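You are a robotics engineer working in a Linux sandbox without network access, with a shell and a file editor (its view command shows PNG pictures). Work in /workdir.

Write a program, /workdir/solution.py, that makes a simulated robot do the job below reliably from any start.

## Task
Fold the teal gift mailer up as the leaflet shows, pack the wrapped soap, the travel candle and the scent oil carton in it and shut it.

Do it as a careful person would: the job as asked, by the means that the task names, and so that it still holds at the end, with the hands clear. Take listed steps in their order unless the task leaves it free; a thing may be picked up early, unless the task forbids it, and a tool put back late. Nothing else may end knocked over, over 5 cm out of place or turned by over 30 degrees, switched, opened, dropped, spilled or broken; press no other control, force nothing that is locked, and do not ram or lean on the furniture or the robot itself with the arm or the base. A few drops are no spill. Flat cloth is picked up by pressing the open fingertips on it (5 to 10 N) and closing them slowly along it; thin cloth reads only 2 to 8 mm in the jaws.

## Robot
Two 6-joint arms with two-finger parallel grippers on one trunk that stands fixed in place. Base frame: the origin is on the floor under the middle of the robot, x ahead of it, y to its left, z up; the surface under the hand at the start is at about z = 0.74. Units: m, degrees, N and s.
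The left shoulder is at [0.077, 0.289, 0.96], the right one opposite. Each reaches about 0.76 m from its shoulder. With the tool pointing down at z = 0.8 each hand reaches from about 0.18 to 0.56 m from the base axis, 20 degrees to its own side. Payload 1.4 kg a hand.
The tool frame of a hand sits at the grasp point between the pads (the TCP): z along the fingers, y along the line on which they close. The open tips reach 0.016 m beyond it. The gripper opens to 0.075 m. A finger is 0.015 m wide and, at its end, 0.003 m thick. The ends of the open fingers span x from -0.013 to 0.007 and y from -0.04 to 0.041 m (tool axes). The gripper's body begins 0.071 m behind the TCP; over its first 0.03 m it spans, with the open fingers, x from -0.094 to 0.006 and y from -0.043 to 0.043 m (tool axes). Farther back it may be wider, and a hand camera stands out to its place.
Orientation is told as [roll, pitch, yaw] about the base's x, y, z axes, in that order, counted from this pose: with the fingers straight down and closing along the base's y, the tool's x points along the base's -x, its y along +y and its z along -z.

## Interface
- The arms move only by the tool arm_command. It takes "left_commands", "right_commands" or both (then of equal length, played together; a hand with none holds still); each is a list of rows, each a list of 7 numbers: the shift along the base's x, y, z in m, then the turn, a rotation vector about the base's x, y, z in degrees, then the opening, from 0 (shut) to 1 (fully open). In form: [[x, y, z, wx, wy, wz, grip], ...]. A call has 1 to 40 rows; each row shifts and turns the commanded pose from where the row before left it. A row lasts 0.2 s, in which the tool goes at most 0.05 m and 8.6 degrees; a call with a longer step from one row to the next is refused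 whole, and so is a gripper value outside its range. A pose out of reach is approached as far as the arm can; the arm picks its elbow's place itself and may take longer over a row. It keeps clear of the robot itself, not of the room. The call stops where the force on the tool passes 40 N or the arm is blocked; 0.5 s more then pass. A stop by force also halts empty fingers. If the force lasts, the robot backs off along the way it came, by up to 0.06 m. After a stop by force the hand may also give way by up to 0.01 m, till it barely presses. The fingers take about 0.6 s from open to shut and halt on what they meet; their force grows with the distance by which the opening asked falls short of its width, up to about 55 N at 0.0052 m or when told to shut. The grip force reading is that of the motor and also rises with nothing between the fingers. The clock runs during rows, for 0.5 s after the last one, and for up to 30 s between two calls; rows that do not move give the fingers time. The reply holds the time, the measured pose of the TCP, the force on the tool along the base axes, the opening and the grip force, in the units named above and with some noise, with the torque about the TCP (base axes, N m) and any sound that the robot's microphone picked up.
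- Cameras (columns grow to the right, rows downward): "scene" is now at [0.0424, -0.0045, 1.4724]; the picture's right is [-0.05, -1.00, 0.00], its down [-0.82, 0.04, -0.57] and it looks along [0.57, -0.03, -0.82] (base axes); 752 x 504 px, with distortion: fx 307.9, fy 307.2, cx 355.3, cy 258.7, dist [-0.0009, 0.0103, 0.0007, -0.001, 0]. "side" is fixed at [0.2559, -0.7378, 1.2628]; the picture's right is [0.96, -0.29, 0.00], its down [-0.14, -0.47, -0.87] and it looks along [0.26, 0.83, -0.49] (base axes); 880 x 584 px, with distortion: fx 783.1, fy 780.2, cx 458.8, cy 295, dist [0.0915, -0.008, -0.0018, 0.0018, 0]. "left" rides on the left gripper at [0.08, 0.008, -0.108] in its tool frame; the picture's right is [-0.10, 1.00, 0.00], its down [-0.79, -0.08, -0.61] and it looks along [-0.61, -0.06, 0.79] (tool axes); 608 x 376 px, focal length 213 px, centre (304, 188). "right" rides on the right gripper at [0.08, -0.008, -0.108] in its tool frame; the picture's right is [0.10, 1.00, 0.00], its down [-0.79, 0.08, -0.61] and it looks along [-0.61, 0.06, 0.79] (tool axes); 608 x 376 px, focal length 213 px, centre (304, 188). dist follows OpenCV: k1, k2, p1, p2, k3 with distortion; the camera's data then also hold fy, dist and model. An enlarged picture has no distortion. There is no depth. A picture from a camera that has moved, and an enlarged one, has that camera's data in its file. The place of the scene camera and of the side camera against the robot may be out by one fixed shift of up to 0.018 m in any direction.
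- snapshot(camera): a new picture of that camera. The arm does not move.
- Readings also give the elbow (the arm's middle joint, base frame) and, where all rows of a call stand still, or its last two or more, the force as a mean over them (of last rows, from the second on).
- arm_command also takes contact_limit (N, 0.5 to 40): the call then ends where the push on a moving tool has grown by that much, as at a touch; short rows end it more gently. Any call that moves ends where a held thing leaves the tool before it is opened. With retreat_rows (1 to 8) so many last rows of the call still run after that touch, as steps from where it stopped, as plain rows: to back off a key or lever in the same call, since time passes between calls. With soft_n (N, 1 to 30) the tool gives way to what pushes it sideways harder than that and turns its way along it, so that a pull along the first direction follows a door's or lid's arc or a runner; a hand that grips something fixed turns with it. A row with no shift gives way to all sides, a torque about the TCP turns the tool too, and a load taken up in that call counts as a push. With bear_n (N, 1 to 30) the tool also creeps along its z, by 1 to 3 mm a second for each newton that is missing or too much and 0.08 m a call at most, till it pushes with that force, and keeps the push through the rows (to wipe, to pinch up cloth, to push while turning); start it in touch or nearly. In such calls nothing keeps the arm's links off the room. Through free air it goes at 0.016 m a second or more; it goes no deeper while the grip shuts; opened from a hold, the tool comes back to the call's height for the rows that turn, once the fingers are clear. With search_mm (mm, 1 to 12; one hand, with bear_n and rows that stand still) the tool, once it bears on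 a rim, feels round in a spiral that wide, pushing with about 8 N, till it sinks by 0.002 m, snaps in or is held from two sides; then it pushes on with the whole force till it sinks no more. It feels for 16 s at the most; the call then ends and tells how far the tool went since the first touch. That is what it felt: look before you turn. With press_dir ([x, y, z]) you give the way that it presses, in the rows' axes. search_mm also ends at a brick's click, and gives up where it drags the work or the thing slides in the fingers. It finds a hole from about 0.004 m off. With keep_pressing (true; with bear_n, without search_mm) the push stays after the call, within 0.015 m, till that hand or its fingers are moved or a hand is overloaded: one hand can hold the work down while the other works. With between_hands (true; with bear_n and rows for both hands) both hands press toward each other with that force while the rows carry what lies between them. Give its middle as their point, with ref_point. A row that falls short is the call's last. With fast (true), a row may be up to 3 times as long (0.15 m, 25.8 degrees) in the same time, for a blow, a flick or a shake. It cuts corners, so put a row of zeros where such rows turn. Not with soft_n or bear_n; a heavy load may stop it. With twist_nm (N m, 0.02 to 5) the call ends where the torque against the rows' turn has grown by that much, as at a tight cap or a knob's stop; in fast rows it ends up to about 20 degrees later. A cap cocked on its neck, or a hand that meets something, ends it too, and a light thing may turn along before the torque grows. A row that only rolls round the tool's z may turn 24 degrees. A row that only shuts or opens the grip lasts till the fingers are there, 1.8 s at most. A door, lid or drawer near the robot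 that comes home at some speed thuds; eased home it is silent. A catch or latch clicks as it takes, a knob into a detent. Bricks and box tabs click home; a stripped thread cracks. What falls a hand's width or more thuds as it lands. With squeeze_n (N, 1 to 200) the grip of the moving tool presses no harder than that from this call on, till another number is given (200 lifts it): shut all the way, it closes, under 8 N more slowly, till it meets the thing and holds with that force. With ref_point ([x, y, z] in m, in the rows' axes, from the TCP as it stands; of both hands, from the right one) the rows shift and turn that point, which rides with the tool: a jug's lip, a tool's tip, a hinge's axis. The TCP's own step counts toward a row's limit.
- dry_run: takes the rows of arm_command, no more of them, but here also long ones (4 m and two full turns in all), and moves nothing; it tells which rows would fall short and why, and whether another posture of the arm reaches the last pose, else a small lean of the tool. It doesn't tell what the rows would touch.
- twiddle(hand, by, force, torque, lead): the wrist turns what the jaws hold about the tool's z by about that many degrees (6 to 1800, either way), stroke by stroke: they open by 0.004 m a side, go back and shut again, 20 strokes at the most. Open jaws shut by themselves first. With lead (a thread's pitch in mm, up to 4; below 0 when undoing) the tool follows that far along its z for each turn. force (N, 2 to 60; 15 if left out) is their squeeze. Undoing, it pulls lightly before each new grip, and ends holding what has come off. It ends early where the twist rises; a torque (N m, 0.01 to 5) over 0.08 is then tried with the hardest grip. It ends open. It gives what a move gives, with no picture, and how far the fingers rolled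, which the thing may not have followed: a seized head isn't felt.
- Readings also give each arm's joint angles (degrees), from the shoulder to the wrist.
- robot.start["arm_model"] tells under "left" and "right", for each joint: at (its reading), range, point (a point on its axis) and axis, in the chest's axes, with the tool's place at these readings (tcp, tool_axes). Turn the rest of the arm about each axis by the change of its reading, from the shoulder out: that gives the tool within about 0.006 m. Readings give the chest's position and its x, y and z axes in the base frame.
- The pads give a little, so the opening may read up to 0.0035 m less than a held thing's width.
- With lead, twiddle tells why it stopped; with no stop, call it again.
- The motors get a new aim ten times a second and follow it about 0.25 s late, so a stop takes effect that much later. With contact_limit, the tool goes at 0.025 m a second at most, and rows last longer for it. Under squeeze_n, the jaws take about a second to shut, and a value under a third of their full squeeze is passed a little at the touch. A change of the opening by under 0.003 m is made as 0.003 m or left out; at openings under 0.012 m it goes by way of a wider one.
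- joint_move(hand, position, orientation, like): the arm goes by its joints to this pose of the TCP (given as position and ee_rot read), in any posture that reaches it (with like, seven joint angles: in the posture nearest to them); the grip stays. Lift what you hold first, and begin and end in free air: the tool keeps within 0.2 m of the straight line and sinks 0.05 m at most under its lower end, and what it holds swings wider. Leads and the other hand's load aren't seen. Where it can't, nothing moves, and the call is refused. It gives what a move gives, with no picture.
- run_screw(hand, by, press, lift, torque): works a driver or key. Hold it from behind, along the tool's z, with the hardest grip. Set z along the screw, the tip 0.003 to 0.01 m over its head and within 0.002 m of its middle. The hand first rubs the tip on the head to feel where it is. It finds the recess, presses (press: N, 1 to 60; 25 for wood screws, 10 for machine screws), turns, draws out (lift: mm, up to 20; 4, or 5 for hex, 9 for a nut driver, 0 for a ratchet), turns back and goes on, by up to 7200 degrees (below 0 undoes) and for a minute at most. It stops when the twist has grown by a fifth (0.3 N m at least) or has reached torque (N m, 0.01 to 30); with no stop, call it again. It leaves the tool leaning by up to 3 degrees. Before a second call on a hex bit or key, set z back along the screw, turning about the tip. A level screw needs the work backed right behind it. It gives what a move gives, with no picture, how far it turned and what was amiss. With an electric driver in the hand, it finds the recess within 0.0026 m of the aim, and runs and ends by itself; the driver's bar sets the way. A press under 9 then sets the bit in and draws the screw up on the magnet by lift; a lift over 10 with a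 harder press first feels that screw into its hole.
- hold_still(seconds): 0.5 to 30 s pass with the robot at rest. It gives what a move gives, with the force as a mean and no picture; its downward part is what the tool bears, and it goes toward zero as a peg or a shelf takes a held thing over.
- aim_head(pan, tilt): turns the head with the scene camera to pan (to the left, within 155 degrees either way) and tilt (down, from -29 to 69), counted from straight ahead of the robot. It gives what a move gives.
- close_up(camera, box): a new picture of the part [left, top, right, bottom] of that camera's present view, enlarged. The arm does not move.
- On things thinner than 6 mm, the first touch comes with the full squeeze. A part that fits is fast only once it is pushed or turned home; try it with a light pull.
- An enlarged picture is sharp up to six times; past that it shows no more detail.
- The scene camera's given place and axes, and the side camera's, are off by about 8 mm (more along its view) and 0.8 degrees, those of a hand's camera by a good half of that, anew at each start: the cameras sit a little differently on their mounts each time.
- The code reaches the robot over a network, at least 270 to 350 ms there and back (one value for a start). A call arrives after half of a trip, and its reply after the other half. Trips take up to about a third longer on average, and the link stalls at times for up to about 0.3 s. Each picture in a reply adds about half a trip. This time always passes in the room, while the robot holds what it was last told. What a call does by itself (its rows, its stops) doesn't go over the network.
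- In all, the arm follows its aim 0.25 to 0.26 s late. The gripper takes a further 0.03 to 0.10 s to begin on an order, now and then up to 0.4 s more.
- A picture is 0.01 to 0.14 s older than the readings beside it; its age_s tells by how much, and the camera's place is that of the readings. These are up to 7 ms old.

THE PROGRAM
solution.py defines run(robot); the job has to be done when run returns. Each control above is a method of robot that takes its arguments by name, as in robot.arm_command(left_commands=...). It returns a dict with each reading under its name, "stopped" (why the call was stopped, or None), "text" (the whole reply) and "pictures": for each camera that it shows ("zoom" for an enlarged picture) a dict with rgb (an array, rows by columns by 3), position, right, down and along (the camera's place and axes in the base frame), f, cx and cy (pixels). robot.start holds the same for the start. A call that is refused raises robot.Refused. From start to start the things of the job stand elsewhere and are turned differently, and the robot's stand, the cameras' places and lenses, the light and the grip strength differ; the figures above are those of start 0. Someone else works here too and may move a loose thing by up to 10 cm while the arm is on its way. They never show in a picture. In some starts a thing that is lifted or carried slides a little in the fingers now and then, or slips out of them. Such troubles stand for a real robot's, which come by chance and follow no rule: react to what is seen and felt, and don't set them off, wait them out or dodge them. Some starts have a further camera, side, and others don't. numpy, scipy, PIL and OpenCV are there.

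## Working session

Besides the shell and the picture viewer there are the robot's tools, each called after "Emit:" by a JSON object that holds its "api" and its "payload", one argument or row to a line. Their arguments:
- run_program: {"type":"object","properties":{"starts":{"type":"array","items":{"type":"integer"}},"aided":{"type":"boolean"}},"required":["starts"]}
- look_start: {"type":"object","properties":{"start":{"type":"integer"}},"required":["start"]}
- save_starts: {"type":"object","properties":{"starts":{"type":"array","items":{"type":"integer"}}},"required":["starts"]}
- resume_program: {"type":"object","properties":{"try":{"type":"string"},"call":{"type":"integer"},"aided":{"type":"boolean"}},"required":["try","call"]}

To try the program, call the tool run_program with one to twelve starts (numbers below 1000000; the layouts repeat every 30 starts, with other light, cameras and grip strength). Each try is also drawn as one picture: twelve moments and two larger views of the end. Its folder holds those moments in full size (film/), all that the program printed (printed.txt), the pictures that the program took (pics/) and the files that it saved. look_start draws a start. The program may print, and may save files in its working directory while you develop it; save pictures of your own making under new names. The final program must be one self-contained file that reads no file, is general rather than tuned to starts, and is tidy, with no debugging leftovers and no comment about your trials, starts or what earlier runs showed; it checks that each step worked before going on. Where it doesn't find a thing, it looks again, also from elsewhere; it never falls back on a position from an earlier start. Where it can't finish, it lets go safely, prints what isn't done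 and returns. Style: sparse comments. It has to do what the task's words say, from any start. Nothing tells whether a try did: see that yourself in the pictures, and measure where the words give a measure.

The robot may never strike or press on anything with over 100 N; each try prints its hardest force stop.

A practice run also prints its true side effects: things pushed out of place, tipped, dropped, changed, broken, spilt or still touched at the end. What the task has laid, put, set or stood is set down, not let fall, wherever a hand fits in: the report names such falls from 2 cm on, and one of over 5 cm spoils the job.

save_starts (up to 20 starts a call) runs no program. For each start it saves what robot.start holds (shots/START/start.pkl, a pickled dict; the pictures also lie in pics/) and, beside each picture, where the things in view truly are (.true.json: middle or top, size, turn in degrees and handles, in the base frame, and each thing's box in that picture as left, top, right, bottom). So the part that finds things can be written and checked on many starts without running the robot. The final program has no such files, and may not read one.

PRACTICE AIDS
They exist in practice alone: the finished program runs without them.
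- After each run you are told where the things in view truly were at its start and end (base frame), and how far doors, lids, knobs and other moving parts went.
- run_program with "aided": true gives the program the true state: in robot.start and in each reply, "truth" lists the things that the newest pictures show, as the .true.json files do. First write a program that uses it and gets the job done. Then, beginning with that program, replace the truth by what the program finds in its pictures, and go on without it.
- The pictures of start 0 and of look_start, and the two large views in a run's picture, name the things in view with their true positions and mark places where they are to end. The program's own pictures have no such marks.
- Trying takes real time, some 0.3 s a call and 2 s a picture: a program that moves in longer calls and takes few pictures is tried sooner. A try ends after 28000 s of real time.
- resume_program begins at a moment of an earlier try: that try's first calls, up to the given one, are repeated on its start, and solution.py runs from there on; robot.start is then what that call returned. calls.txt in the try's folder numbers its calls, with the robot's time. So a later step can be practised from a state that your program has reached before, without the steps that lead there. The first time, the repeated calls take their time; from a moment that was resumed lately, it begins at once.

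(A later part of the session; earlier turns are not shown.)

```bash
cd /workdir && ls && wc -l src/*.py && cat mk.sh r.sh fin.sh && cat src/a.py src/b.py
```

```text
__pycache__
an1.py
arm1.py
arm2.py
arm3.py
cam.py
camfit.pkl
ed.py
fin.sh
geo1.py
geo2.py
geo3.py
grid.pkl
last.sh
lay.py
mk.sh
mock.py
mont.py
off.py
p.sh
pics
r.sh
runs
s.py
shots
solution.py
src
src_ctx10
src_ctx11
src_ctx12
src_ctx5
src_ctx9
start0
t1.py
t10.py
t11.py
t12.py
t13.py
t14.py
t15.py
t16.py
t16b.py
t17.py
t18.py
t19.py
t2.py
t20.py
t21.py
t22.py
t23.py
t24.py
t25.py
t3.py
t4.py
t5.py
t6.py
t7.py
t8.py
t9.py
t_cal.py
tg.py
tips1.py
tl.py
top.py
tst.py
tv.py
vl.py
    66 src/a.py
   234 src/b.py
    77 src/base0.py
   124 src/c.py
   268 src/d.py
   139 src/dev.py
    70 src/e.py
   188 src/f.py
   208 src/g.py
   302 src/h.py
   225 src/i.py
   173 src/j.py
   117 src/k.py
    46 src/kin0.py
  2237 total
cd /workdir; cat $(ls src/?.py) src/dev.py - > solution.py; python3 -m py_compile solution.py && echo built
# usage: sh r.sh TRY CKNAME 'python statements before work' 'steps'
sh mk.sh <<F
def run(robot):
    j=resume(robot,Job,'$1','$2')
    $3
    try: j.look(j.mailer); ${4:-j.work(j.folding_steps); j.work(j.packing_steps); j.work(j.closing_steps)}
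    except GiveUp as e: print('GIVEUP',e)
    except Stop: return
    dev_end(j)
F
cd /workdir; cat src/?.py | grep -v '# dev$' | sed 's/except Halted as why:$/except Halted:/' | python3 -c "
import sys,re
s=sys.stdin.read(); s=re.sub(r'\n+(# -{20,})',r'\n\n\n\1',s); print(s.rstrip())" > solution.py; python3 -m py_compile solution.py && echo final built; python3 -m pyflakes solution.py 2>/dev/null
"""Fold the gift mailer, pack the three goods and shut it.

Lengths are in mm, angles in degrees, forces in N. The mailer's own frame has its origin on
the table under the middle of the base, X toward the lid and Y to the left.
"""
import copy
import re
from collections import Counter

import cv2
import numpy as np
from scipy.ndimage import map_coordinates
from scipy.optimize import lsq_linear
from scipy.spatial.transform import Rotation

TABLE = 740.0
LEFT, RIGHT = 1, -1
SIDES = (LEFT, RIGHT)
NAME = {LEFT: 'left', RIGHT: 'right'}
EX, EY, EZ = np.eye(3)
DOWN = np.diag([-1.0, 1.0, -1.0])


class GiveUp(Exception):
    """The job cannot be carried on."""


class Halted(Exception):
    """A step did not go as planned and has to be begun again."""


def vec(*values):
    return np.array(values, float)


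def sin(angle):
    return np.sin(np.radians(angle))


def cos(angle):
    return np.cos(np.radians(angle))


def unit(v):
    return np.asarray(v, float) / np.linalg.norm(v)


def wrap(angle, period=360):
    return (angle + period / 2) % period - period / 2


def turn(axis, angle):
    """Rotation matrix about a unit axis."""
    x, y, z = axis
    k = np.array([[0, -z, y], [z, 0, -x], [-y, x, 0]])
    return np.eye(3) + sin(angle) * k + (1 - cos(angle)) * k @ k


def from_rotvec(v):
    return Rotation.from_rotvec(v, degrees=True).as_matrix()


def to_rotvec(rot):
    return Rotation.from_matrix(rot).as_rotvec(degrees=True)


# ---------------------------------------------------------------- arms

JOINTS = [0, 1, 3, 4, 5, 6]
STIFFNESS = np.radians([80e3, 80e3, 80e3, 10e3, 10e3, 10e3])  # N mm per degree
FRICTION = vec(400, 600, 600, 80, 80, 80)  # N mm
GIVE = 0.08  # how much the links yield under load, as a share of what the motors show
STRAIGHT_ELBOW = 30
TIP = vec(-2.5, 0, 16)  # middle of the fingers' end, in the tool frame
FULL_GAP = 75.0
# Boxes round the gripper's body, the wrist, the camera's stalk and the camera, from the fingertip in tool axes.
BULK = np.array([[(-94, -43, -115), (10, 43, -72)], [(-80, -38, -270), (-4, 38, -115)],
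                 [(9, -10, -140), (80, 10, -112)], [(74, -24, -160), (115, 24, -120)]])


class Arm:
    """Kinematics of one arm: as the motors read it, and as it truly stands."""

    def __init__(self, start, side):
        model = start['arm_model'][NAME[side]]
        chest = np.array(start['chest position'])
        self.side = side
        self.zero = np.array(model['at'])[JOINTS]
        self.range = np.array(model['range'])[JOINTS]
        self.limits = np.maximum(self.range.T + [[2], [-2]], vec(-180, -180, STRAIGHT_ELBOW, -180, -180, -180))
        self.points = 1e3 * (np.array(model['point'])[JOINTS] + chest)
        self.axes = [unit(a) for a in np.array(model['axis'])[JOINTS]]
        self.tcp = 1e3 * (np.array(model['tcp']) + chest)
        self.tool = Rotation.from_matrix(np.array(model['tool_axes']).T).as_matrix()
        self.offsets, self.shift = np.zeros(6), np.zeros(3)
        self.lens_turn, self.lens_shift = np.zeros(3), np.zeros(3)

    def read(self, q):
        """Fingertip, tool axes, Jacobian (per degree) and joint places for these joint angles."""
        rot, move, axes, points = np.eye(3), np.zeros(3), [], []
        for axis, point, angle in zip(self.axes, self.points, q - self.zero):
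            axes.append(rot @ axis)
            points.append(rot @ point + move)
            step = turn(axis, angle)
            move = move + rot @ (point - step @ point)
            rot = rot @ step
        axes, points = np.array(axes), np.array(points)
        tip = rot @ (self.tcp + self.tool @ TIP) + move
        jacobian = np.vstack([np.radians(np.cross(axes, tip - points).T), axes.T])
        return tip, rot @ self.tool, jacobian, points

    def true(self, q):
        tip, rot, jacobian, points = self.read(q + self.offsets)
        return tip + self.shift, rot, jacobian, points + self.shift

    def solve(self, model, tip, rot, q, limits=None):
        """Joint angles for a pose. Where they would pass their limits, the hand leans to keep its tip in place."""
        low, high = self.range.T if limits is None else limits
        q = np.clip(q, low, high)
        for _ in range(30):
            at, axes, jacobian, _ = model(q)
            turns = vec(0.3, 0.15, 0.3)[:, None] * rot.T
            jacobian = np.vstack([jacobian[:3], turns @ jacobian[3:], 0.02 * np.eye(6)])
            error = np.r_[tip - at, turns @ to_rotvec(rot @ axes.T), np.zeros(6)]
            step = np.linalg.lstsq(jacobian, error, rcond=None)[0]
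            if (q + step < low).any() or (q + step > high).any():
                step = lsq_linear(jacobian, error, (low - q, high - q), method='bvls').x
            q = q + step * min(1, 25 / (abs(step).max() + 1e-9))
            if abs(step).max() < 0.01:
                break
        return q

    def guess(self, tip):
        out = tip - self.points[0]
        swing = -self.side * np.degrees(np.arctan2(out[1], out[0]))
        return vec(swing, 35, 90, 40, 90, swing)

    def nearest(self, tip, rot):
        return self.read(self.solve(self.read, tip, rot, self.guess(tip), self.limits))[:2]

    def yielding(self, q, way):
        jacobian = self.true(q)[2]
        return (1 + GIVE) * (np.degrees(jacobian[:3].T) @ way.force + jacobian[3:].T @ way.moment) / STIFFNESS

    def aim(self, way):
        """The joint angles at a waypoint, and those to command so that the hand exerts its load there."""
        q = self.solve(self.true, way.tip, way.rot, self.guess(way.tip), self.limits)
        q = self.solve(self.true, way.tip, way.rot, q, self.limits - self.yielding(q, way))
        return q, np.clip(q + self.yielding(q, way), *self.limits)

    def margin(self, way, obstacles=np.zeros((1, 3))):
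        """How comfortably a waypoint is reached, roughly in degrees; negative if it is not."""
        q, told = self.aim(way)
        tip, rot, _, _ = self.true(q)
        miss = np.linalg.norm(np.r_[tip - way.tip, to_rotvec(rot @ way.rot.T)])
        near = ((obstacles - tip) @ rot)[:, None]
        room = np.maximum(BULK[:, 0] - near, near - BULK[:, 1]).max(2).min()
        tip, rot, _, points = self.read(told)
        body = [tip + rot @ p for p in ([105, 0, -140], [-42, 0, -110], [-42, 0, -210])] + [points[3]]
        slab = min(max(p[0] - 140, p[2] - 880) - r for p, r in zip(body, (25, 65, 40, 45)))
        pole = min(np.hypot(*p[:2]) for p in body) - 130
        return min(abs(told - self.limits).min() - miss, slab / 2, pole / 2, room / 1.5)


class Way:
    """A waypoint: true fingertip place, tool axes, finger gap, and the load to exert there."""

    def __init__(self, tip, rot, gap=0.0, force=(0, 0, 0), moment=(0, 0, 0)):
        self.tip, self.rot, self.gap = np.array(tip, float), rot, gap
        self.force, self.moment = np.array(force, float), np.array(moment, float)

    def but(self, shift=0.0, **changes):
        return Way(**{**vars(self), 'tip': self.tip + shift, **changes})


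def difference(start, end):
    """The shift of the TCP and the turn that lead from one pose to another."""
    return np.r_[end[0] - start[0] - (end[1] - start[1]) @ TIP, to_rotvec(end[1] @ start[1].T)]


def between(start, end, share):
    return start[0] + share * (end[0] - start[0]), from_rotvec(share * to_rotvec(end[1] @ start[1].T)) @ start[1]


class Hands:
    """Moves both hands by true poses, and keeps track of what the robot was told."""

    carrying, clicks = False, 0

    def __init__(self, robot):
        self.robot = robot
        self.state = dict(robot.start)
        self.arms = {s: Arm(robot.start, s) for s in SIDES}
        self.told = {s: self.reading(s) for s in SIDES}
        self.gaps = {s: self.gap(s) for s in SIDES}
        self.trims = {s: 1 for s in SIDES}
        self.goals = {}

    def note(self, reply):
        self.state.update(reply)
        self.clicks += str(reply.get('heard')).count('click')
        return reply

    def reading(self, side):
        rot = Rotation.from_euler('xyz', self.state[NAME[side] + '_ee_rot'], degrees=True).as_matrix() @ DOWN
        return 1e3 * np.array(self.state[NAME[side] + '_position']) + rot @ TIP, rot

    def gap(self, side):
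        return min(FULL_GAP, 1e3 * self.state[NAME[side] + '_finger_gap'])

    def joints(self, side):
        arm = self.arms[side]
        return arm.solve(arm.read, *self.reading(side), np.array(self.state[NAME[side] + '_joint angles'])[JOINTS])

    def lag(self, side):
        arm, q = self.arms[side], self.joints(side)
        return q, arm.solve(arm.read, *self.told[side], q) - q

    def pose(self, side):
        q, lag = self.lag(side)
        return self.arms[side].true(q - GIVE * lag)[:2]

    def tip(self, side):
        return self.pose(side)[0]

    def force(self, side):
        """What the fingertip exerts, from how far the soft joints lag behind their aim."""
        q, lag = self.lag(side)
        lever = np.degrees(self.arms[side].true(q)[2][:3].T)
        return np.linalg.lstsq(lever / FRICTION[:, None], STIFFNESS * lag / FRICTION, rcond=None)[0]

    def rows(self, paths, step):
        """The commanded poses and gaps, row by row, each with the number of its waypoint."""
        def longest(pairs, step, angle):
            steps = np.array([difference(a, b) for a, b in pairs]).reshape(-1, 2, 3)
            return (np.linalg.norm(steps, axis=2) / [step, angle]).max()

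        rows, poses = [], dict(self.told)
        for leg in range(max(map(len, paths.values()))):
            ways = {s: path[min(leg, len(path) - 1)] for s, path in paths.items()}
            ends = {s: self.arms[s].read(self.arms[s].aim(way)[1])[:2] for s, way in ways.items()}
            least = int(longest([(poses[s], ends[s]) for s in paths], step, 8)) + 1
            for count in range(least, 4 * least + 4):
                lines = {s: [poses[s]] + [self.arms[s].nearest(*between(poses[s], ends[s], k / count))
                                          for k in range(1, count)] + [ends[s]] for s in paths}
                if longest([pair for line in lines.values() for pair in zip(line, line[1:])], 49, 8.5) < 1:
                    break
            else:
                raise Halted('there is no smooth way')
            rows += [(leg, {s: (lines[s][k + 1], np.clip(ways[s].gap, 0, FULL_GAP)) for s in paths}) for k in range(count)]
            poses.update(ends)
        return rows

    def play(self, rows, **options):
        """One call of the robot. Returns how many rows were done, and why it ended early if it did."""
        sides, commands = list(rows[0][1]), {}
        poses = {s: [self.told[s]] + [row[s][0] for _, row in rows] for s in sides}
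        for s in sides:
            commands[NAME[s] + '_commands'] = [
                [*(difference(a, b) / [1e3, 1e3, 1e3, 1, 1, 1]).tolist(), float(row[s][1] / FULL_GAP)]
                for a, b, (_, row) in zip(poses[s], poses[s][1:], rows)]
        idle = {s: self.reading(s) for s in SIDES if s not in sides}
        try:
            reply = self.note(self.robot.arm_command(**commands, **options))
        except self.robot.Refused as why:
            raise Halted(f'refused: {why}')
        short = {s: why for s in sides for key, why in reply.items() if key.startswith(NAME[s] + ' hand out of reach')}
        trouble = reply['stopped'] or ' '.join(short.values())
        numbers = re.findall(r'row (\d+)', trouble)
        done = min([int(n) for n in numbers] + [len(rows)])
        for s in sides:
            self.told[s], self.gaps[s] = rows[done - 1][1][s]
        for s, why in short.items():
            length = np.linalg.norm(difference(*poses[s][done - 1:done + 1])[:3])
            lack = 1e3 * float((re.findall(r'short by ([\d.]+) m', why) or [0])[0])
            self.told[s], self.trims[s] = between(*poses[s][done - 1:done + 1], max(0, 1 - lack / (length + 0.1))), 0
        for s in SIDES if reply['stopped'] else ():
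            self.told[s], self.trims[s] = idle.get(s) or self.reading(s), 0
        return done, trouble

    def move(self, paths, step=35.0, rest=0, **options):
        """Play a path (or one waypoint) for each hand named."""
        paths = {s: p if isinstance(p, list) else [p] for s, p in paths.items()}
        self.goals.update({s: path[-1] for s, path in paths.items()})
        rows = self.rows(paths, step)
        rows += rows[-1:] * rest
        for first in range(0, len(rows), 40):
            done, trouble = self.play(rows[first:first + 40], **options)
            if 'left the tool' in trouble and not self.carrying:
                # Card sliding out of open jaws stops the call and takes the load off both hands.
                leg = rows[first + done - 1][0]
                return self.move({s: paths.get(s, [])[leg:] or self.goals[s] for s in self.goals}, step, rest, **options)
            if trouble:
                raise Halted(trouble)

    def trim(self, side):
        """With the hand at rest in free air, correct the record of what it was told."""
        self.trims[side] += 1
        self.told[side] = between(self.told[side], self.reading(side), max(1 / self.trims[side], 0.1))
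```

```bash
cd /workdir && cat src/c.py src/f.py src/g.py
```

```text
# ---------------------------------------------------------------- the mailer

CARD = 2.5
ROLL = {'outer': 90, 'top': 80, 'inner': 100}  # the creases of a finished side wall
MOST = {'front': 108, 'back': 108, 'lid': 92, 'tuck': 90}  # how far creases can stand when left alone


class Panel:
    """A rigid piece of the blank. Its outline is given flat, and it folds up about its crease."""

    def __init__(self, parent, crease, outward, outline, creased, holes=()):
        self.parent = parent
        self.crease = vec(*crease, CARD / 2)
        self.outward = vec(*outward, 0)
        self.axis = np.cross(self.outward, EZ)
        outline = np.array(outline, float)
        hull = cv2.convexHull(outline.astype('float32'))[:, 0].astype(float)
        sides = np.roll(hull, -1, 0) - hull
        self.normals = sides[:, ::-1] * [1, -1] / np.linalg.norm(sides, axis=1)[:, None]
        self.limits = (self.normals * hull).sum(1)
        self.outline = np.c_[outline, np.full(len(outline), CARD / 2)]
        marks = []
        for loop, sign in [(outline, 1)] + [(np.array(h, float), -1) for h in holes]:
            sign *= np.sign(cv2.contourArea(loop.astype('float32'), True))
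            for i, (a, b) in enumerate(zip(loop, np.roll(loop, -1, 0))):
                length = np.linalg.norm(b - a)
                normal = sign * (b - a)[::-1] * [1, -1] / length
                count = int(length / 5) if length > 6 else 0
                cut = loop is not outline or i not in creased
                marks += [[*(a + (b - a) * (k + 0.5) / count), CARD / 2, *normal, 0, cut] for k in range(count)]
        self.marks = np.array(marks).reshape(-1, 7)
        self.spread = np.vstack([k * self.marks[::2, :3] + (1 - k) * self.outline.mean(0) for k in (1, 0.65, 0.3)])


def both_halves(half):
    return half + [(x, -y) for x, y in half[::-1]]


def make_panels():
    slots = [[(a * 17, b * 84.7), (a * 39.7, b * 84.7), (a * 39.7, b * 89.4), (a * 17, b * 89.4)]
             for a in (1, -1) for b in (1, -1)]
    panels = {
        'base': Panel(None, (0, 0), (1, 0), both_halves([(-54.1, 93.3), (54.1, 93.3)]), range(4), slots),
        'front': Panel('base', (-54.1, 0), (-1, 0), both_halves(
            [(-54.1, 91.1), (-108.7, 91.1), (-108.7, 10.8), (-103.3, 9.4), (-98.6, 3.5)]), (0, 8, 9)),
        'back': Panel('base', (54.1, 0), (1, 0), both_halves([(54.1, 91.1), (109.3, 91.1)]), range(4)),
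        'lid': Panel('back', (108.7, 0), (1, 0), both_halves([(107.7, 83), (213.5, 83)]), range(4)),
        'tuck': Panel('lid', (212.3, 0), (1, 0), both_halves(
            [(212.3, 77.6), (239, 77.6), (248, 75.8), (255.3, 71), (260, 63.7), (261.8, 55)]), (11,))}
    ear = [(57.3, 89.8), (57.3, 136.3), (61, 140.2), (91.2, 140.2), (105.3, 115), (107, 89.8)]
    for side in SIDES:
        for name, parent, crease, outline, creased in (
                ('front ear', 'front', 89.8, [(-x, y) for x, y in ear], (5,)),
                ('back ear', 'back', 89.8, ear, (5,)),
                ('outer', 'base', 93.3, [(55.3, 93.3), (55.3, 149.5), (-55.3, 149.5), (-55.3, 93.3)], (1, 3)),
                ('top', ('outer', side), 148.2, [(51, 147.1), (51, 156.3), (-51, 156.3), (-51, 147.1)], (1, 3)),
                ('inner', ('top', side), 155.1, [
                    (51, 155.1), (48.4, 208.8), (38.5, 208.8), (17.5, 208.8), (-17.5, 208.8), (-38.5, 208.8),
                    (-48.4, 208.8), (-51, 155.1)], (2, 4, 7)),
                ('wing', 'lid', 81.7, [
                    (111.3, 81.7), (112.5, 90), (116, 97), (121.5, 104.5), (130, 112.5), (141.5, 120),
                    (155.3, 128.3), (190.6, 128.3), (206.7, 81.7)], (8,))):
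            panels[name, side] = Panel(
                parent, (0, side * crease), (0, side), [(x, side * y) for x, y in outline], creased)
    return panels


PANELS = make_panels()


class Mailer:
    """Where the mailer lies (x, y, heading) and how far each crease is folded."""

    def __init__(self, place, angles=None):
        self.place = np.array(place, float)
        self.angles = dict(angles or {name: 0.0 for name in PANELS})

    def folded(self, changes):
        return Mailer(self.place, {**self.angles, **changes})

    @property
    def rot(self):
        return turn(EZ, self.place[2])

    def at(self, *point):
        return vec(*self.place[:2], TABLE) + self.rot @ vec(*point)

    def way(self, *direction):
        return self.rot @ vec(*direction)

    def local(self, point):
        return (point - self.at(0, 0, 0)) @ self.rot

    def frames(self):
        """For each panel, the rotation and shift that take its flat outline into the room."""
        frames = {'base': (self.rot, self.at(0, 0, 0))}
        for name, panel in PANELS.items():
            if panel.parent:
                rot, shift = frames[panel.parent]
                fold = turn(panel.axis, self.angles[name])
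                frames[name] = rot @ fold, shift + rot @ (panel.crease - fold @ panel.crease)
        return frames

    def corners(self):
        return [PANELS[name].outline @ rot.T + shift for name, (rot, shift) in self.frames().items()]

    def surface(self):
        return np.vstack([PANELS[name].spread @ rot.T + shift for name, (rot, shift) in self.frames().items()])

    def exposed(self):
        """The panels whose edges are not covered by others."""
        covered = [(ear, s) for s in SIDES if self.rolled(s) > 250 for ear in ('front ear', 'back ear')]
        return [name for name in PANELS if name not in covered + ['base'] * bool(self.angles['front'] > 60)]

    def rolled(self, side):
        """The angle of a side's inner wall against the table."""
        return sum(self.angles[name, side] for name in ROLL)


def carried_by(name):
    """A panel and all that hangs on it."""
    return [name] + [n for child, p in PANELS.items() if p.parent == name for n in carried_by(child)]


# ---------------------------------------------------------------- looking and moving about

# Where a hand looks at the blank from: along its reach, across it, height; lean back, lean aside, roll.
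LOOKOUTS = [(-40, 0, 170, 10, 0, 0), (-60, 60, 110, 35, 25, 50), (20, 40, 70, 10, 35, -70),
            (-110, 0, 80, 42, 0, 0), (-20, -50, 90, 25, -30, -60), (-60, -40, 100, 15, -25, 75),
            (0, 0, 130, 20, 10, 30), (-70, 20, 120, 25, -10, -30)]


def posture(back=0.0, aside=0.0, roll=0.0):
    """Tool axes for a hand that leans toward -X and toward +Y, with its jaws turned from Y by roll."""
    along = -unit([-np.tan(np.radians(back)), np.tan(np.radians(aside)), 1])
    across = unit(np.cross(turn(EZ, roll) @ EY, along))
    return np.c_[across, np.cross(along, across), along]


def slant(side, toward, rise):
    """Tool axes for a low hand that comes from its side, swung toward -X and raised over the table."""
    return turn(EZ, side * toward) @ posture(0, side * (90 - rise))


class Station:
    """The robot at its table: both hands, the head's camera and what is known of the mailer."""

    def __init__(self, robot):
        self.robot, self.hands = robot, Hands(robot)
        self.mailer = self.scene = self.table = self.last_look = None
        self.tabs = {s: 0 for s in SIDES}
        self.head_turn, self.head_shift = np.eye(3), np.zeros(3)

    def home(self, side):
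        return Way((250, 460 if side == LEFT else -420, 920), DOWN)

    def park(self, *sides):
        ways = {s: Way(*self.hands.pose(s), self.hands.gaps[s]) for s in sides}
        self.hands.move({s: [way.but(max(0, TABLE + 120 - way.tip[2]) * EZ), self.home(s).but(gap=way.gap)]
                         for s, way in ways.items()}, step=45)

    def withdraw(self, side, back=60):
        """Let go, back the hand out along its fingers and raise it."""
        hands = self.hands
        way = Way(*hands.pose(side), hands.gaps[side])
        if hands.gap(side) > way.gap + 1.5:
            way.gap = hands.gap(side) + 14
        out = way.but(-back * way.rot[:, 2] + (60 - back) * EZ)
        hands.move({side: [way] * 3 + [out, out.but(max(0, TABLE + 100 - out.tip[2]) * EZ)]}, step=25, squeeze_n=200)

    def get_clear(self):
        self.hands.carrying = False
        waiting = sorted(SIDES, key=lambda s: -self.hands.tip(s)[2])
        for back in (60, 60, 25, 0, 0, -20, 0, 0):
            side = waiting.pop(0)
            try:
                if self.hands.tip(side)[2] < TABLE + 150:
                    self.withdraw(side, back)
                self.park(side)
            except Halted:
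                waiting.append(side)
            if not waiting:
                return

    def corrected(self, picture):
        view = View(picture)
        view.rot, view.eye = self.head_turn @ view.rot, view.eye + self.head_shift
        return view

    def close_up(self, box):
        view = self.corrected(self.robot.close_up(camera='scene', box=box)['pictures']['zoom'])
        view.box = box
        return view

    def hand_view(self, side):
        hands = self.hands
        picture = hands.note(self.robot.snapshot(camera=NAME[side]))['pictures'][NAME[side]]
        sighting = Sighting(picture, hands.joints(side), hands.reading(side), hands.gap(side))
        sighting.view.rot, sighting.view.eye = sighting.expected(hands.arms[side])
        return sighting.view

    def enlarge(self, points, border=30):
        """A close-up from the head's camera that takes in these points."""
        pixels, size = self.scene.project(np.array(points)), self.scene.size
        middle = (pixels.max(0) + pixels.min(0)) / 2
        half = size * np.clip(((np.ptp(pixels, axis=0) / 2 + border * self.scene.f / 800) / size).max(), 0.085, 0.5)
        middle = np.clip(middle, half, size - half)
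        return self.close_up([int(v) for v in np.r_[middle - half, middle + half]])

    def picture_of(self, mailer, border=30):
        return self.enlarge(np.vstack(mailer.corners()), border)

    def survey(self):
        """Find the flat blank and set the head's camera right by it."""
        for pan in (6, 30, -20):
            self.hands.note(self.robot.aim_head(pan=pan, tilt=60))
            self.head_turn, self.head_shift = np.eye(3), np.zeros(3)
            self.scene = View(self.robot.snapshot(camera='scene')['pictures']['scene'])
            mailer, score = find_mailer(self.scene, Mailer((400, 100, 0)), range(-180, 180, 4), 450)
            if score < 0.6:
                continue
            view = self.picture_of(mailer)
            rot, eye = view.rot, view.eye
            fit_edges(mailer, view, [20, 12, 8, 6], place=(20, 20, 5))
            share, count = fit_edges(mailer, view, [8, 5, 3, 2, 2], camera=(1, 10))
            if share > 0.7 and count > 200:
                self.mailer, self.head_turn, self.head_shift = mailer, view.rot @ rot.T, view.eye - eye
                self.table = Table(self.overview(), mailer)
                return
        raise GiveUp('the flat mailer was not found')

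    def lookout(self, side, spec, gap):
        arm, (along, across, height, back, aside, roll) = self.hands.arms[side], spec
        out = self.mailer.at(20, 0, 0) - arm.points[0]
        facing = turn(EZ, np.degrees(np.arctan2(out[1], out[0])))
        rot, distance = facing @ posture(back, side * aside, side * roll), np.hypot(*out[:2]) + along
        for _ in range(12):
            tip = vec(*arm.points[0][:2], TABLE) + facing @ vec(distance, side * across, height)
            if arm.margin(Way(tip, rot)) > 5:
                return Way(tip, rot, gap)
            distance += 25 * np.sign(430 - distance)
        return None

    def calibrate_arm(self, side):
        """Learn how the arm truly stands from its own camera's pictures of the blank."""
        hands, arm, sightings = self.hands, self.hands.arms[side], []
        for i, spec in enumerate(LOOKOUTS):
            way = self.lookout(side, spec, 0.0 if i % 2 else FULL_GAP)
            if way is None or len(sightings) >= 6:
                continue
            hands.move({side: way}, step=45, rest=3)
            picture = hands.note(self.robot.snapshot(camera=NAME[side]))['pictures'][NAME[side]]
            hands.trim(side)
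            sighting = Sighting(picture, hands.joints(side), hands.reading(side), hands.gap(side))
            if locate_camera(arm, sighting, self.mailer, rough=len(sightings) < 2):
                sightings.append(sighting)
                fit_arm(arm, sightings)
        self.park(side)
        fingertips = find_fingertips(arm, sightings)
        misfits = fit_arm(arm, sightings, fingertips)
        say('calibrated', side, np.round(misfits, 1), len(fingertips), arm.offsets, arm.shift, arm.lens_shift)  # dev
        return len(fingertips) > 0 and sum(m < 5 for m in misfits) >= 5

    def calibrate(self):
        for _ in range(4):
            try:
                self.park(*SIDES)
                self.survey()
                if all(map(self.calibrate_arm, SIDES)) and fit_edges(
                        self.mailer, self.picture_of(self.mailer), [2], place=(0.1, 0.1, 0.1))[0] > 0.7:
                    return
            except Halted as why:
                say('   HALTED', why)  # dev
                self.get_clear()
        raise GiveUp('the arms could not be calibrated')

    def overview(self):
        self.scene = self.corrected(self.robot.snapshot(camera='scene')['pictures']['scene'])
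        return self.scene

    def look(self, before):
        """With the hands out of the way, see where the mailer is and how it is folded now."""
        m = self.mailer
        fixed = [(name, s) for s in SIDES if self.tabs[s] for name in (*ROLL, 'front ear', 'back ear')]
        fixed += ['base'] + ['front', 'back'] * all(self.tabs.values())
        fixed += [('wing', s) for s in SIDES if m.angles['lid'] > 35]
        for attempt in range(4):
            shut = ['lid', 'tuck'] if m.angles['lid'] > 60 and attempt == 0 else []
            creases = [name for name in PANELS if name not in fixed + shut]
            view = self.enlarge(np.vstack(m.corners() + Mailer(m.place, before.angles).corners()), 40)
            dev_keep(self, view, m, before, creases)  # dev
            m = read_creases(m, view, creases)
            share, count = fit_edges(m, view, [2], place=(0.1, 0.1, 0.1))
            dev_seen(self, m, view, share, count)  # dev
            if share > (0.3 if attempt > 1 else 0.45) and count > 50:
                self.mailer, self.last_look = m, view
                return
            m = find_mailer(self.overview(), before if attempt % 2 else self.mailer, range(-60, 61, 3), 170)[0]
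        raise GiveUp('the mailer is not to be seen')

    def confirm(self):
        """Make sure that no card has turned up where there was none at the last look."""
        view = self.close_up(self.last_look.box)
        scale = view.f / np.linalg.norm(self.mailer.at(0, 0, 0) - view.eye)
        leaning = [self.mailer.folded({'back': self.mailer.angles['back'] + a}) for a in (-10, 0, 10)]
        known = np.max([self.last_look.teal] + [silhouette(m, view) for m in leaning], 0).astype('uint8')
        known = cv2.dilate(known, np.ones((int(8 * scale),) * 2))
        fresh = cv2.morphologyEx((view.teal > known).astype('uint8'), cv2.MORPH_OPEN, np.ones((3, 3)))
        if fresh.sum() > 100 * scale ** 2: say('   confirm', fresh.sum() / scale ** 2)  # dev
        if fresh.sum() > 900 * scale ** 2:
            raise Halted('the mailer has moved')

# ---------------------------------------------------------------- handling the card


def jut(rot, direction):
    """How far the end of a finger stands out from its middle in a direction."""
    x, y, z = direction @ rot
    return max(6.2 * x, -4.5 * x) + 1.3 * (1 - z)


def pressing(point, rot, force=0.0):
    return Way(point + jut(rot, -EZ) * EZ, rot, 0, -force * EZ)


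def behind(mailer, name, point, rot, push=0.0, draw=0.0, clear=0.0):
    """A fingertip on the outside of a panel, pushing it in and toward its crease."""
    (axes, shift), outward = mailer.frames()[name], PANELS[name].outward
    normal = axes[:, 2]
    return Way(axes @ vec(*point, 0) + shift - (jut(rot, normal) + clear) * normal, rot, 0,
               push * normal - draw * axes @ outward)


def moment(name, angle, rest):
    """Roughly what it takes, in N mm, to bend a crease from its rest to an angle."""
    kind = name if isinstance(name, str) else name[0]
    limit = {'front': 230, 'back': 230, 'lid': 170, 'tuck': 140, 'front ear': 50, 'back ear': 50}.get(kind, 105)
    return limit * np.clip((angle - rest) / max(12, 0.7 * rest), 0, 1)


def rest_after(peak):
    """The angle to which a crease springs back."""
    return max(0.0, 0.6 * (peak - 16))


def first_fit(options, margin):
    """The first option with a good margin of reach, or else the best one."""
    best = (-np.inf, None)
    for option in options:
        best = max(best, (margin(option), option), key=lambda pair: pair[0])
        if best[0] > 6:
            break
    if best[0] < 2: say('   posture', best[1] if isinstance(best[1], tuple) else '', best[0])  # dev
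    return best[1]


class Handler(Station):
    untouched = False  # nothing has been folded since the last look

    def easiest(self, side, options, ways):
        return first_fit(options, lambda option: min(map(self.hands.arms[side].margin, ways(option))))

    def stance(self, side, postures, point, force=0.0, height=CARD):
        """Tool axes with which a fingertip can bear on a point of the mailer."""
        m = self.mailer
        return m.rot @ posture(*self.easiest(
            side, postures, lambda p: [pressing(m.at(*point, height), m.rot @ posture(*p), force)]))

    def travel(self, side, way, height=90):
        """Go to a waypoint by way of a safe height."""
        tip, rot = self.hands.pose(side)
        level = max(TABLE + height, min(tip[2], way.tip[2]))
        self.hands.move({side: [Way((*tip[:2], max(level, tip[2])), rot, self.hands.gaps[side]),
                                way.but(max(0, level - way.tip[2]) * EZ), way]}, rest=2)
        self.hands.trim(side)
        if self.untouched:
            self.confirm()

    def press(self, spots, force):
        """Set fingertips on the card and bear down: spots gives a point and tool axes for each hand."""
        for side, (point, rot) in spots.items():
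            self.travel(side, pressing(point + 8 * EZ, rot))
        self.hands.move({s: [pressing(p - 2 * EZ, rot)] * 2 + [pressing(p, rot, force)]
                         for s, (p, rot) in spots.items()}, step=8)

    def hold(self, side, point, postures, force, height=CARD):
        self.press({side: (self.mailer.at(*point, height), self.stance(side, postures, point, force, height))}, force)

    def lift_off(self, *sides, height=30):
        ways = {s: Way(*self.hands.pose(s), self.hands.gaps[s]) for s in sides}
        self.hands.move({s: [way, way.but(height * EZ)] for s, way in ways.items()})

    def pry(self, side, name, edge, span, rot, top):
        """Bend a flat flap up with one hand: one finger bears on the card behind the crease, the
        other takes the flap by its cut edge, and the hand rocks over the first."""
        hands, panel = self.hands, PANELS[name]
        out, axis = self.mailer.rot @ panel.outward, self.mailer.rot @ panel.axis
        pivot = self.mailer.at(*edge, CARD + jut(rot, -EZ)) - span * out

        def rocked(angle, lift, gap, inner=0.0, outer=0.0):
            half = turn(axis, angle) @ out * (gap / 2 + 1)
            return Way(pivot + half + lift * EZ, turn(axis, angle) @ rot, gap,
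                       -(inner + outer) * EZ, (inner - outer) * np.cross(half, EZ))

        wide = span + 5
        self.travel(side, rocked(-2.3, 6, wide))
        hands.move({side: [rocked(-2.3, -2, wide)] * 2 + [rocked(-2.3, 0, wide, 22, 5)]}, step=6)
        hands.move({side: rocked(-2.3, 0, span - 1, 22, 5).but(gap=0)}, squeeze_n=12, rest=7)
        tr(self, f'pinched {hands.gap(side):.1f}', side)  # dev
        hands.move({side: [rocked(a, 0, span - 1, 25, -min(3, a / 4)).but(gap=0) for a in np.linspace(0, top, 8)]})
        tr(self, f'rocked {hands.gap(side):.1f}', side)  # dev
        hands.move({side: [rocked(top, 0, span - 1, 12).but(gap=span + 12)] * 2 + [
            rocked(top / 2, 0, span + 12, 4), rocked(top / 2, 50, span + 12)]}, squeeze_n=200)

    def sweep(self, side, path, angles, most=4.0):
        """Follow path(angle, extra push) through the angles, pushing harder where the fingertip falls behind."""
        extra, self.untouched = 0.0, False
        for start, end in zip(angles, angles[1:]):
            steps = np.linspace(start, end, 4)[1:]
            for _ in range(3):
                self.hands.move({side: [path(a, extra) for a in steps]}, step=12)
                way = path(end, 0.0)
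                lag = (way.tip - self.hands.tip(side)) @ unit(path(end, 1.0).force - way.force)
                extra, steps = np.clip(extra + 0.15 * lag, 0, most), [end]
                trace(self, f'  a{end:.0f} extra {extra:.1f}', side, way)  # dev
                if lag < 5:
                    break

    def follow(self, side, ways, most, gain=0.11, near=5.5):
        """Take the fingertip through the waypoints, with more force where it is held back. Returns its last lag."""
        hands, extra, self.untouched = self.hands, np.zeros(3), False
        for way in ways:
            for _ in range(3):
                hands.move({side: way.but(force=way.force + extra)}, step=10)
                lag = way.tip - hands.tip(side)
                extra = np.clip(extra + gain * lag, -most, most)
                trace(self, f'  gap {way.gap:.0f} extra {extra @ self.mailer.rot}', side, way)  # dev
                if np.linalg.norm(lag) < near:
                    break
            if np.linalg.norm(lag) > 16:
                break
        return np.linalg.norm(lag)

    def on_wall(self, side, place, lean, down=0.0):
        """Jaws shut on the top of a side wall."""
        m = Mailer(place)
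        return Way(m.at(-12, 90 * side, 39), m.rot @ posture(lean), 0, -down * EZ)

    def grip_wall(self, side, down, *places):
        """Take the box by a side wall, in a way that also suits these other places."""
        place = self.mailer.place
        lean = self.easiest(side, (33, 39, 44), lambda b: [self.on_wall(side, p, b, down) for p in (place, *places)])
        way = self.on_wall(side, place, lean)
        self.travel(side, way.but(38 * EZ, gap=30), height=110)
        self.hands.move({side: way.but(gap=30)}, step=15, rest=1)
        self.hands.move({side: way}, squeeze_n=25, rest=5)
        if not 6 < self.hands.gap(side) < 12:
            raise Halted('the wall is not in the jaws')
        self.hands.move({side: self.on_wall(side, place, lean, down)}, step=8)
        return lean

    def let_go_wall(self, side):
        way = Way(*self.hands.pose(side), 28)
        self.hands.move({side: [way.but(gap=0), way, way, way.but(-45 * way.rot[:, 2]), way.but(
            -45 * way.rot[:, 2] + 50 * EZ)]}, step=20, squeeze_n=200)

    def slide_box(self, route):
        """Slide the box along a list of places, held by a side wall."""
        side = max(SIDES, key=lambda s: min(self.hands.arms[s].margin(self.on_wall(s, p, 36))
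                                            for p in (route[0], route[-1])))
        lean = self.grip_wall(side, 1.0, route[-1])
        self.hands.move({side: [self.on_wall(side, p, lean, 1.0) for p in route]}, step=15, rest=2)
        self.let_go_wall(side)
        self.mailer.place = route[-1].copy()

    def slide_blank(self, route, force=6):
        """Slide the unfolded mailer along a list of places, with a fingertip on each side panel."""
        def ways(side, lean, places):
            rot = posture(lean[0], side * lean[1], side * lean[2])
            return [pressing(Mailer(place).at(-10, 118 * side, CARD), rot, force) for place in places]

        leans = ((10, 15, 0), (15, 30, -45), (25, 38, -45), (0, 15, -60), (-12, 15, -80), (-22, 10, -80))
        paths = {s: ways(s, self.easiest(s, leans, lambda lean: ways(s, lean, route[::2] + route[-1:])), route)
                 for s in SIDES}
        self.press({s: (self.mailer.at(-10, 118 * s, CARD), path[0].rot) for s, path in paths.items()}, force)
        self.hands.move({s: [b.but(force=b.force + (0.42 * force + 2) * unit(b.tip - a.tip)) for a, b in zip(path, path[1:])]
                         for s, path in paths.items()}, step=15, rest=1)
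        self.lift_off(*SIDES)
        self.mailer.place = route[-1].copy()

    def route(self, ideal, room, slack=1.5):
        """A way over the bare table to the best place for the work, or None if the mailer lies well enough.
        Each row of ideal gives a y, and the x and heading that suit the arms there."""
        m, table = self.mailer, self.table
        foot = m.local(m.surface())
        foot = foot[foot[:, 2] < 65]
        shift, (ys, xs, headings) = np.mean([arm.shift for arm in self.hands.arms.values()], 0), np.array(ideal).T

        def clearance(place):
            return table.clearance(foot @ turn(EZ, place[2]).T + place)

        def cost(place):
            x, y = place[:2] - shift[:2]
            overhang = max(0, table.edge + 95 - place[0])
            return (((x - np.interp(y, ys, xs)) / 22) ** 2 + ((place[2] - np.interp(y, ys, headings)) / 4.5) ** 2
                    + ((y - ys[0]) / 60) ** 2 + (overhang / 8) ** 2)

        now = clearance(m.place)
        places = np.mgrid[340:500:8, 20:360:8, -6:26:2].reshape(3, -1).T.astype(float)
        for goal in sorted(places, key=cost):
            if cost(m.place) + max(0, 0.6 * room - now) / 4 < 1.15 * cost(goal) + slack:
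                return None
            for detour in (0, 40, 80, 130) if clearance(goal) >= room else ():
                stops = [m.place, m.place + detour * EY, goal + detour * EY, goal]
                route = [m.place] + [p for a, b in zip(stops, stops[1:]) for p in np.linspace(
                    a, b, int(np.ceil(np.linalg.norm((b - a) * [1, 1, 3]) / 25)) + 1)[1:]]
                if min(map(clearance, route)) >= min(now - 3, 8):
                    return route
        return None
```

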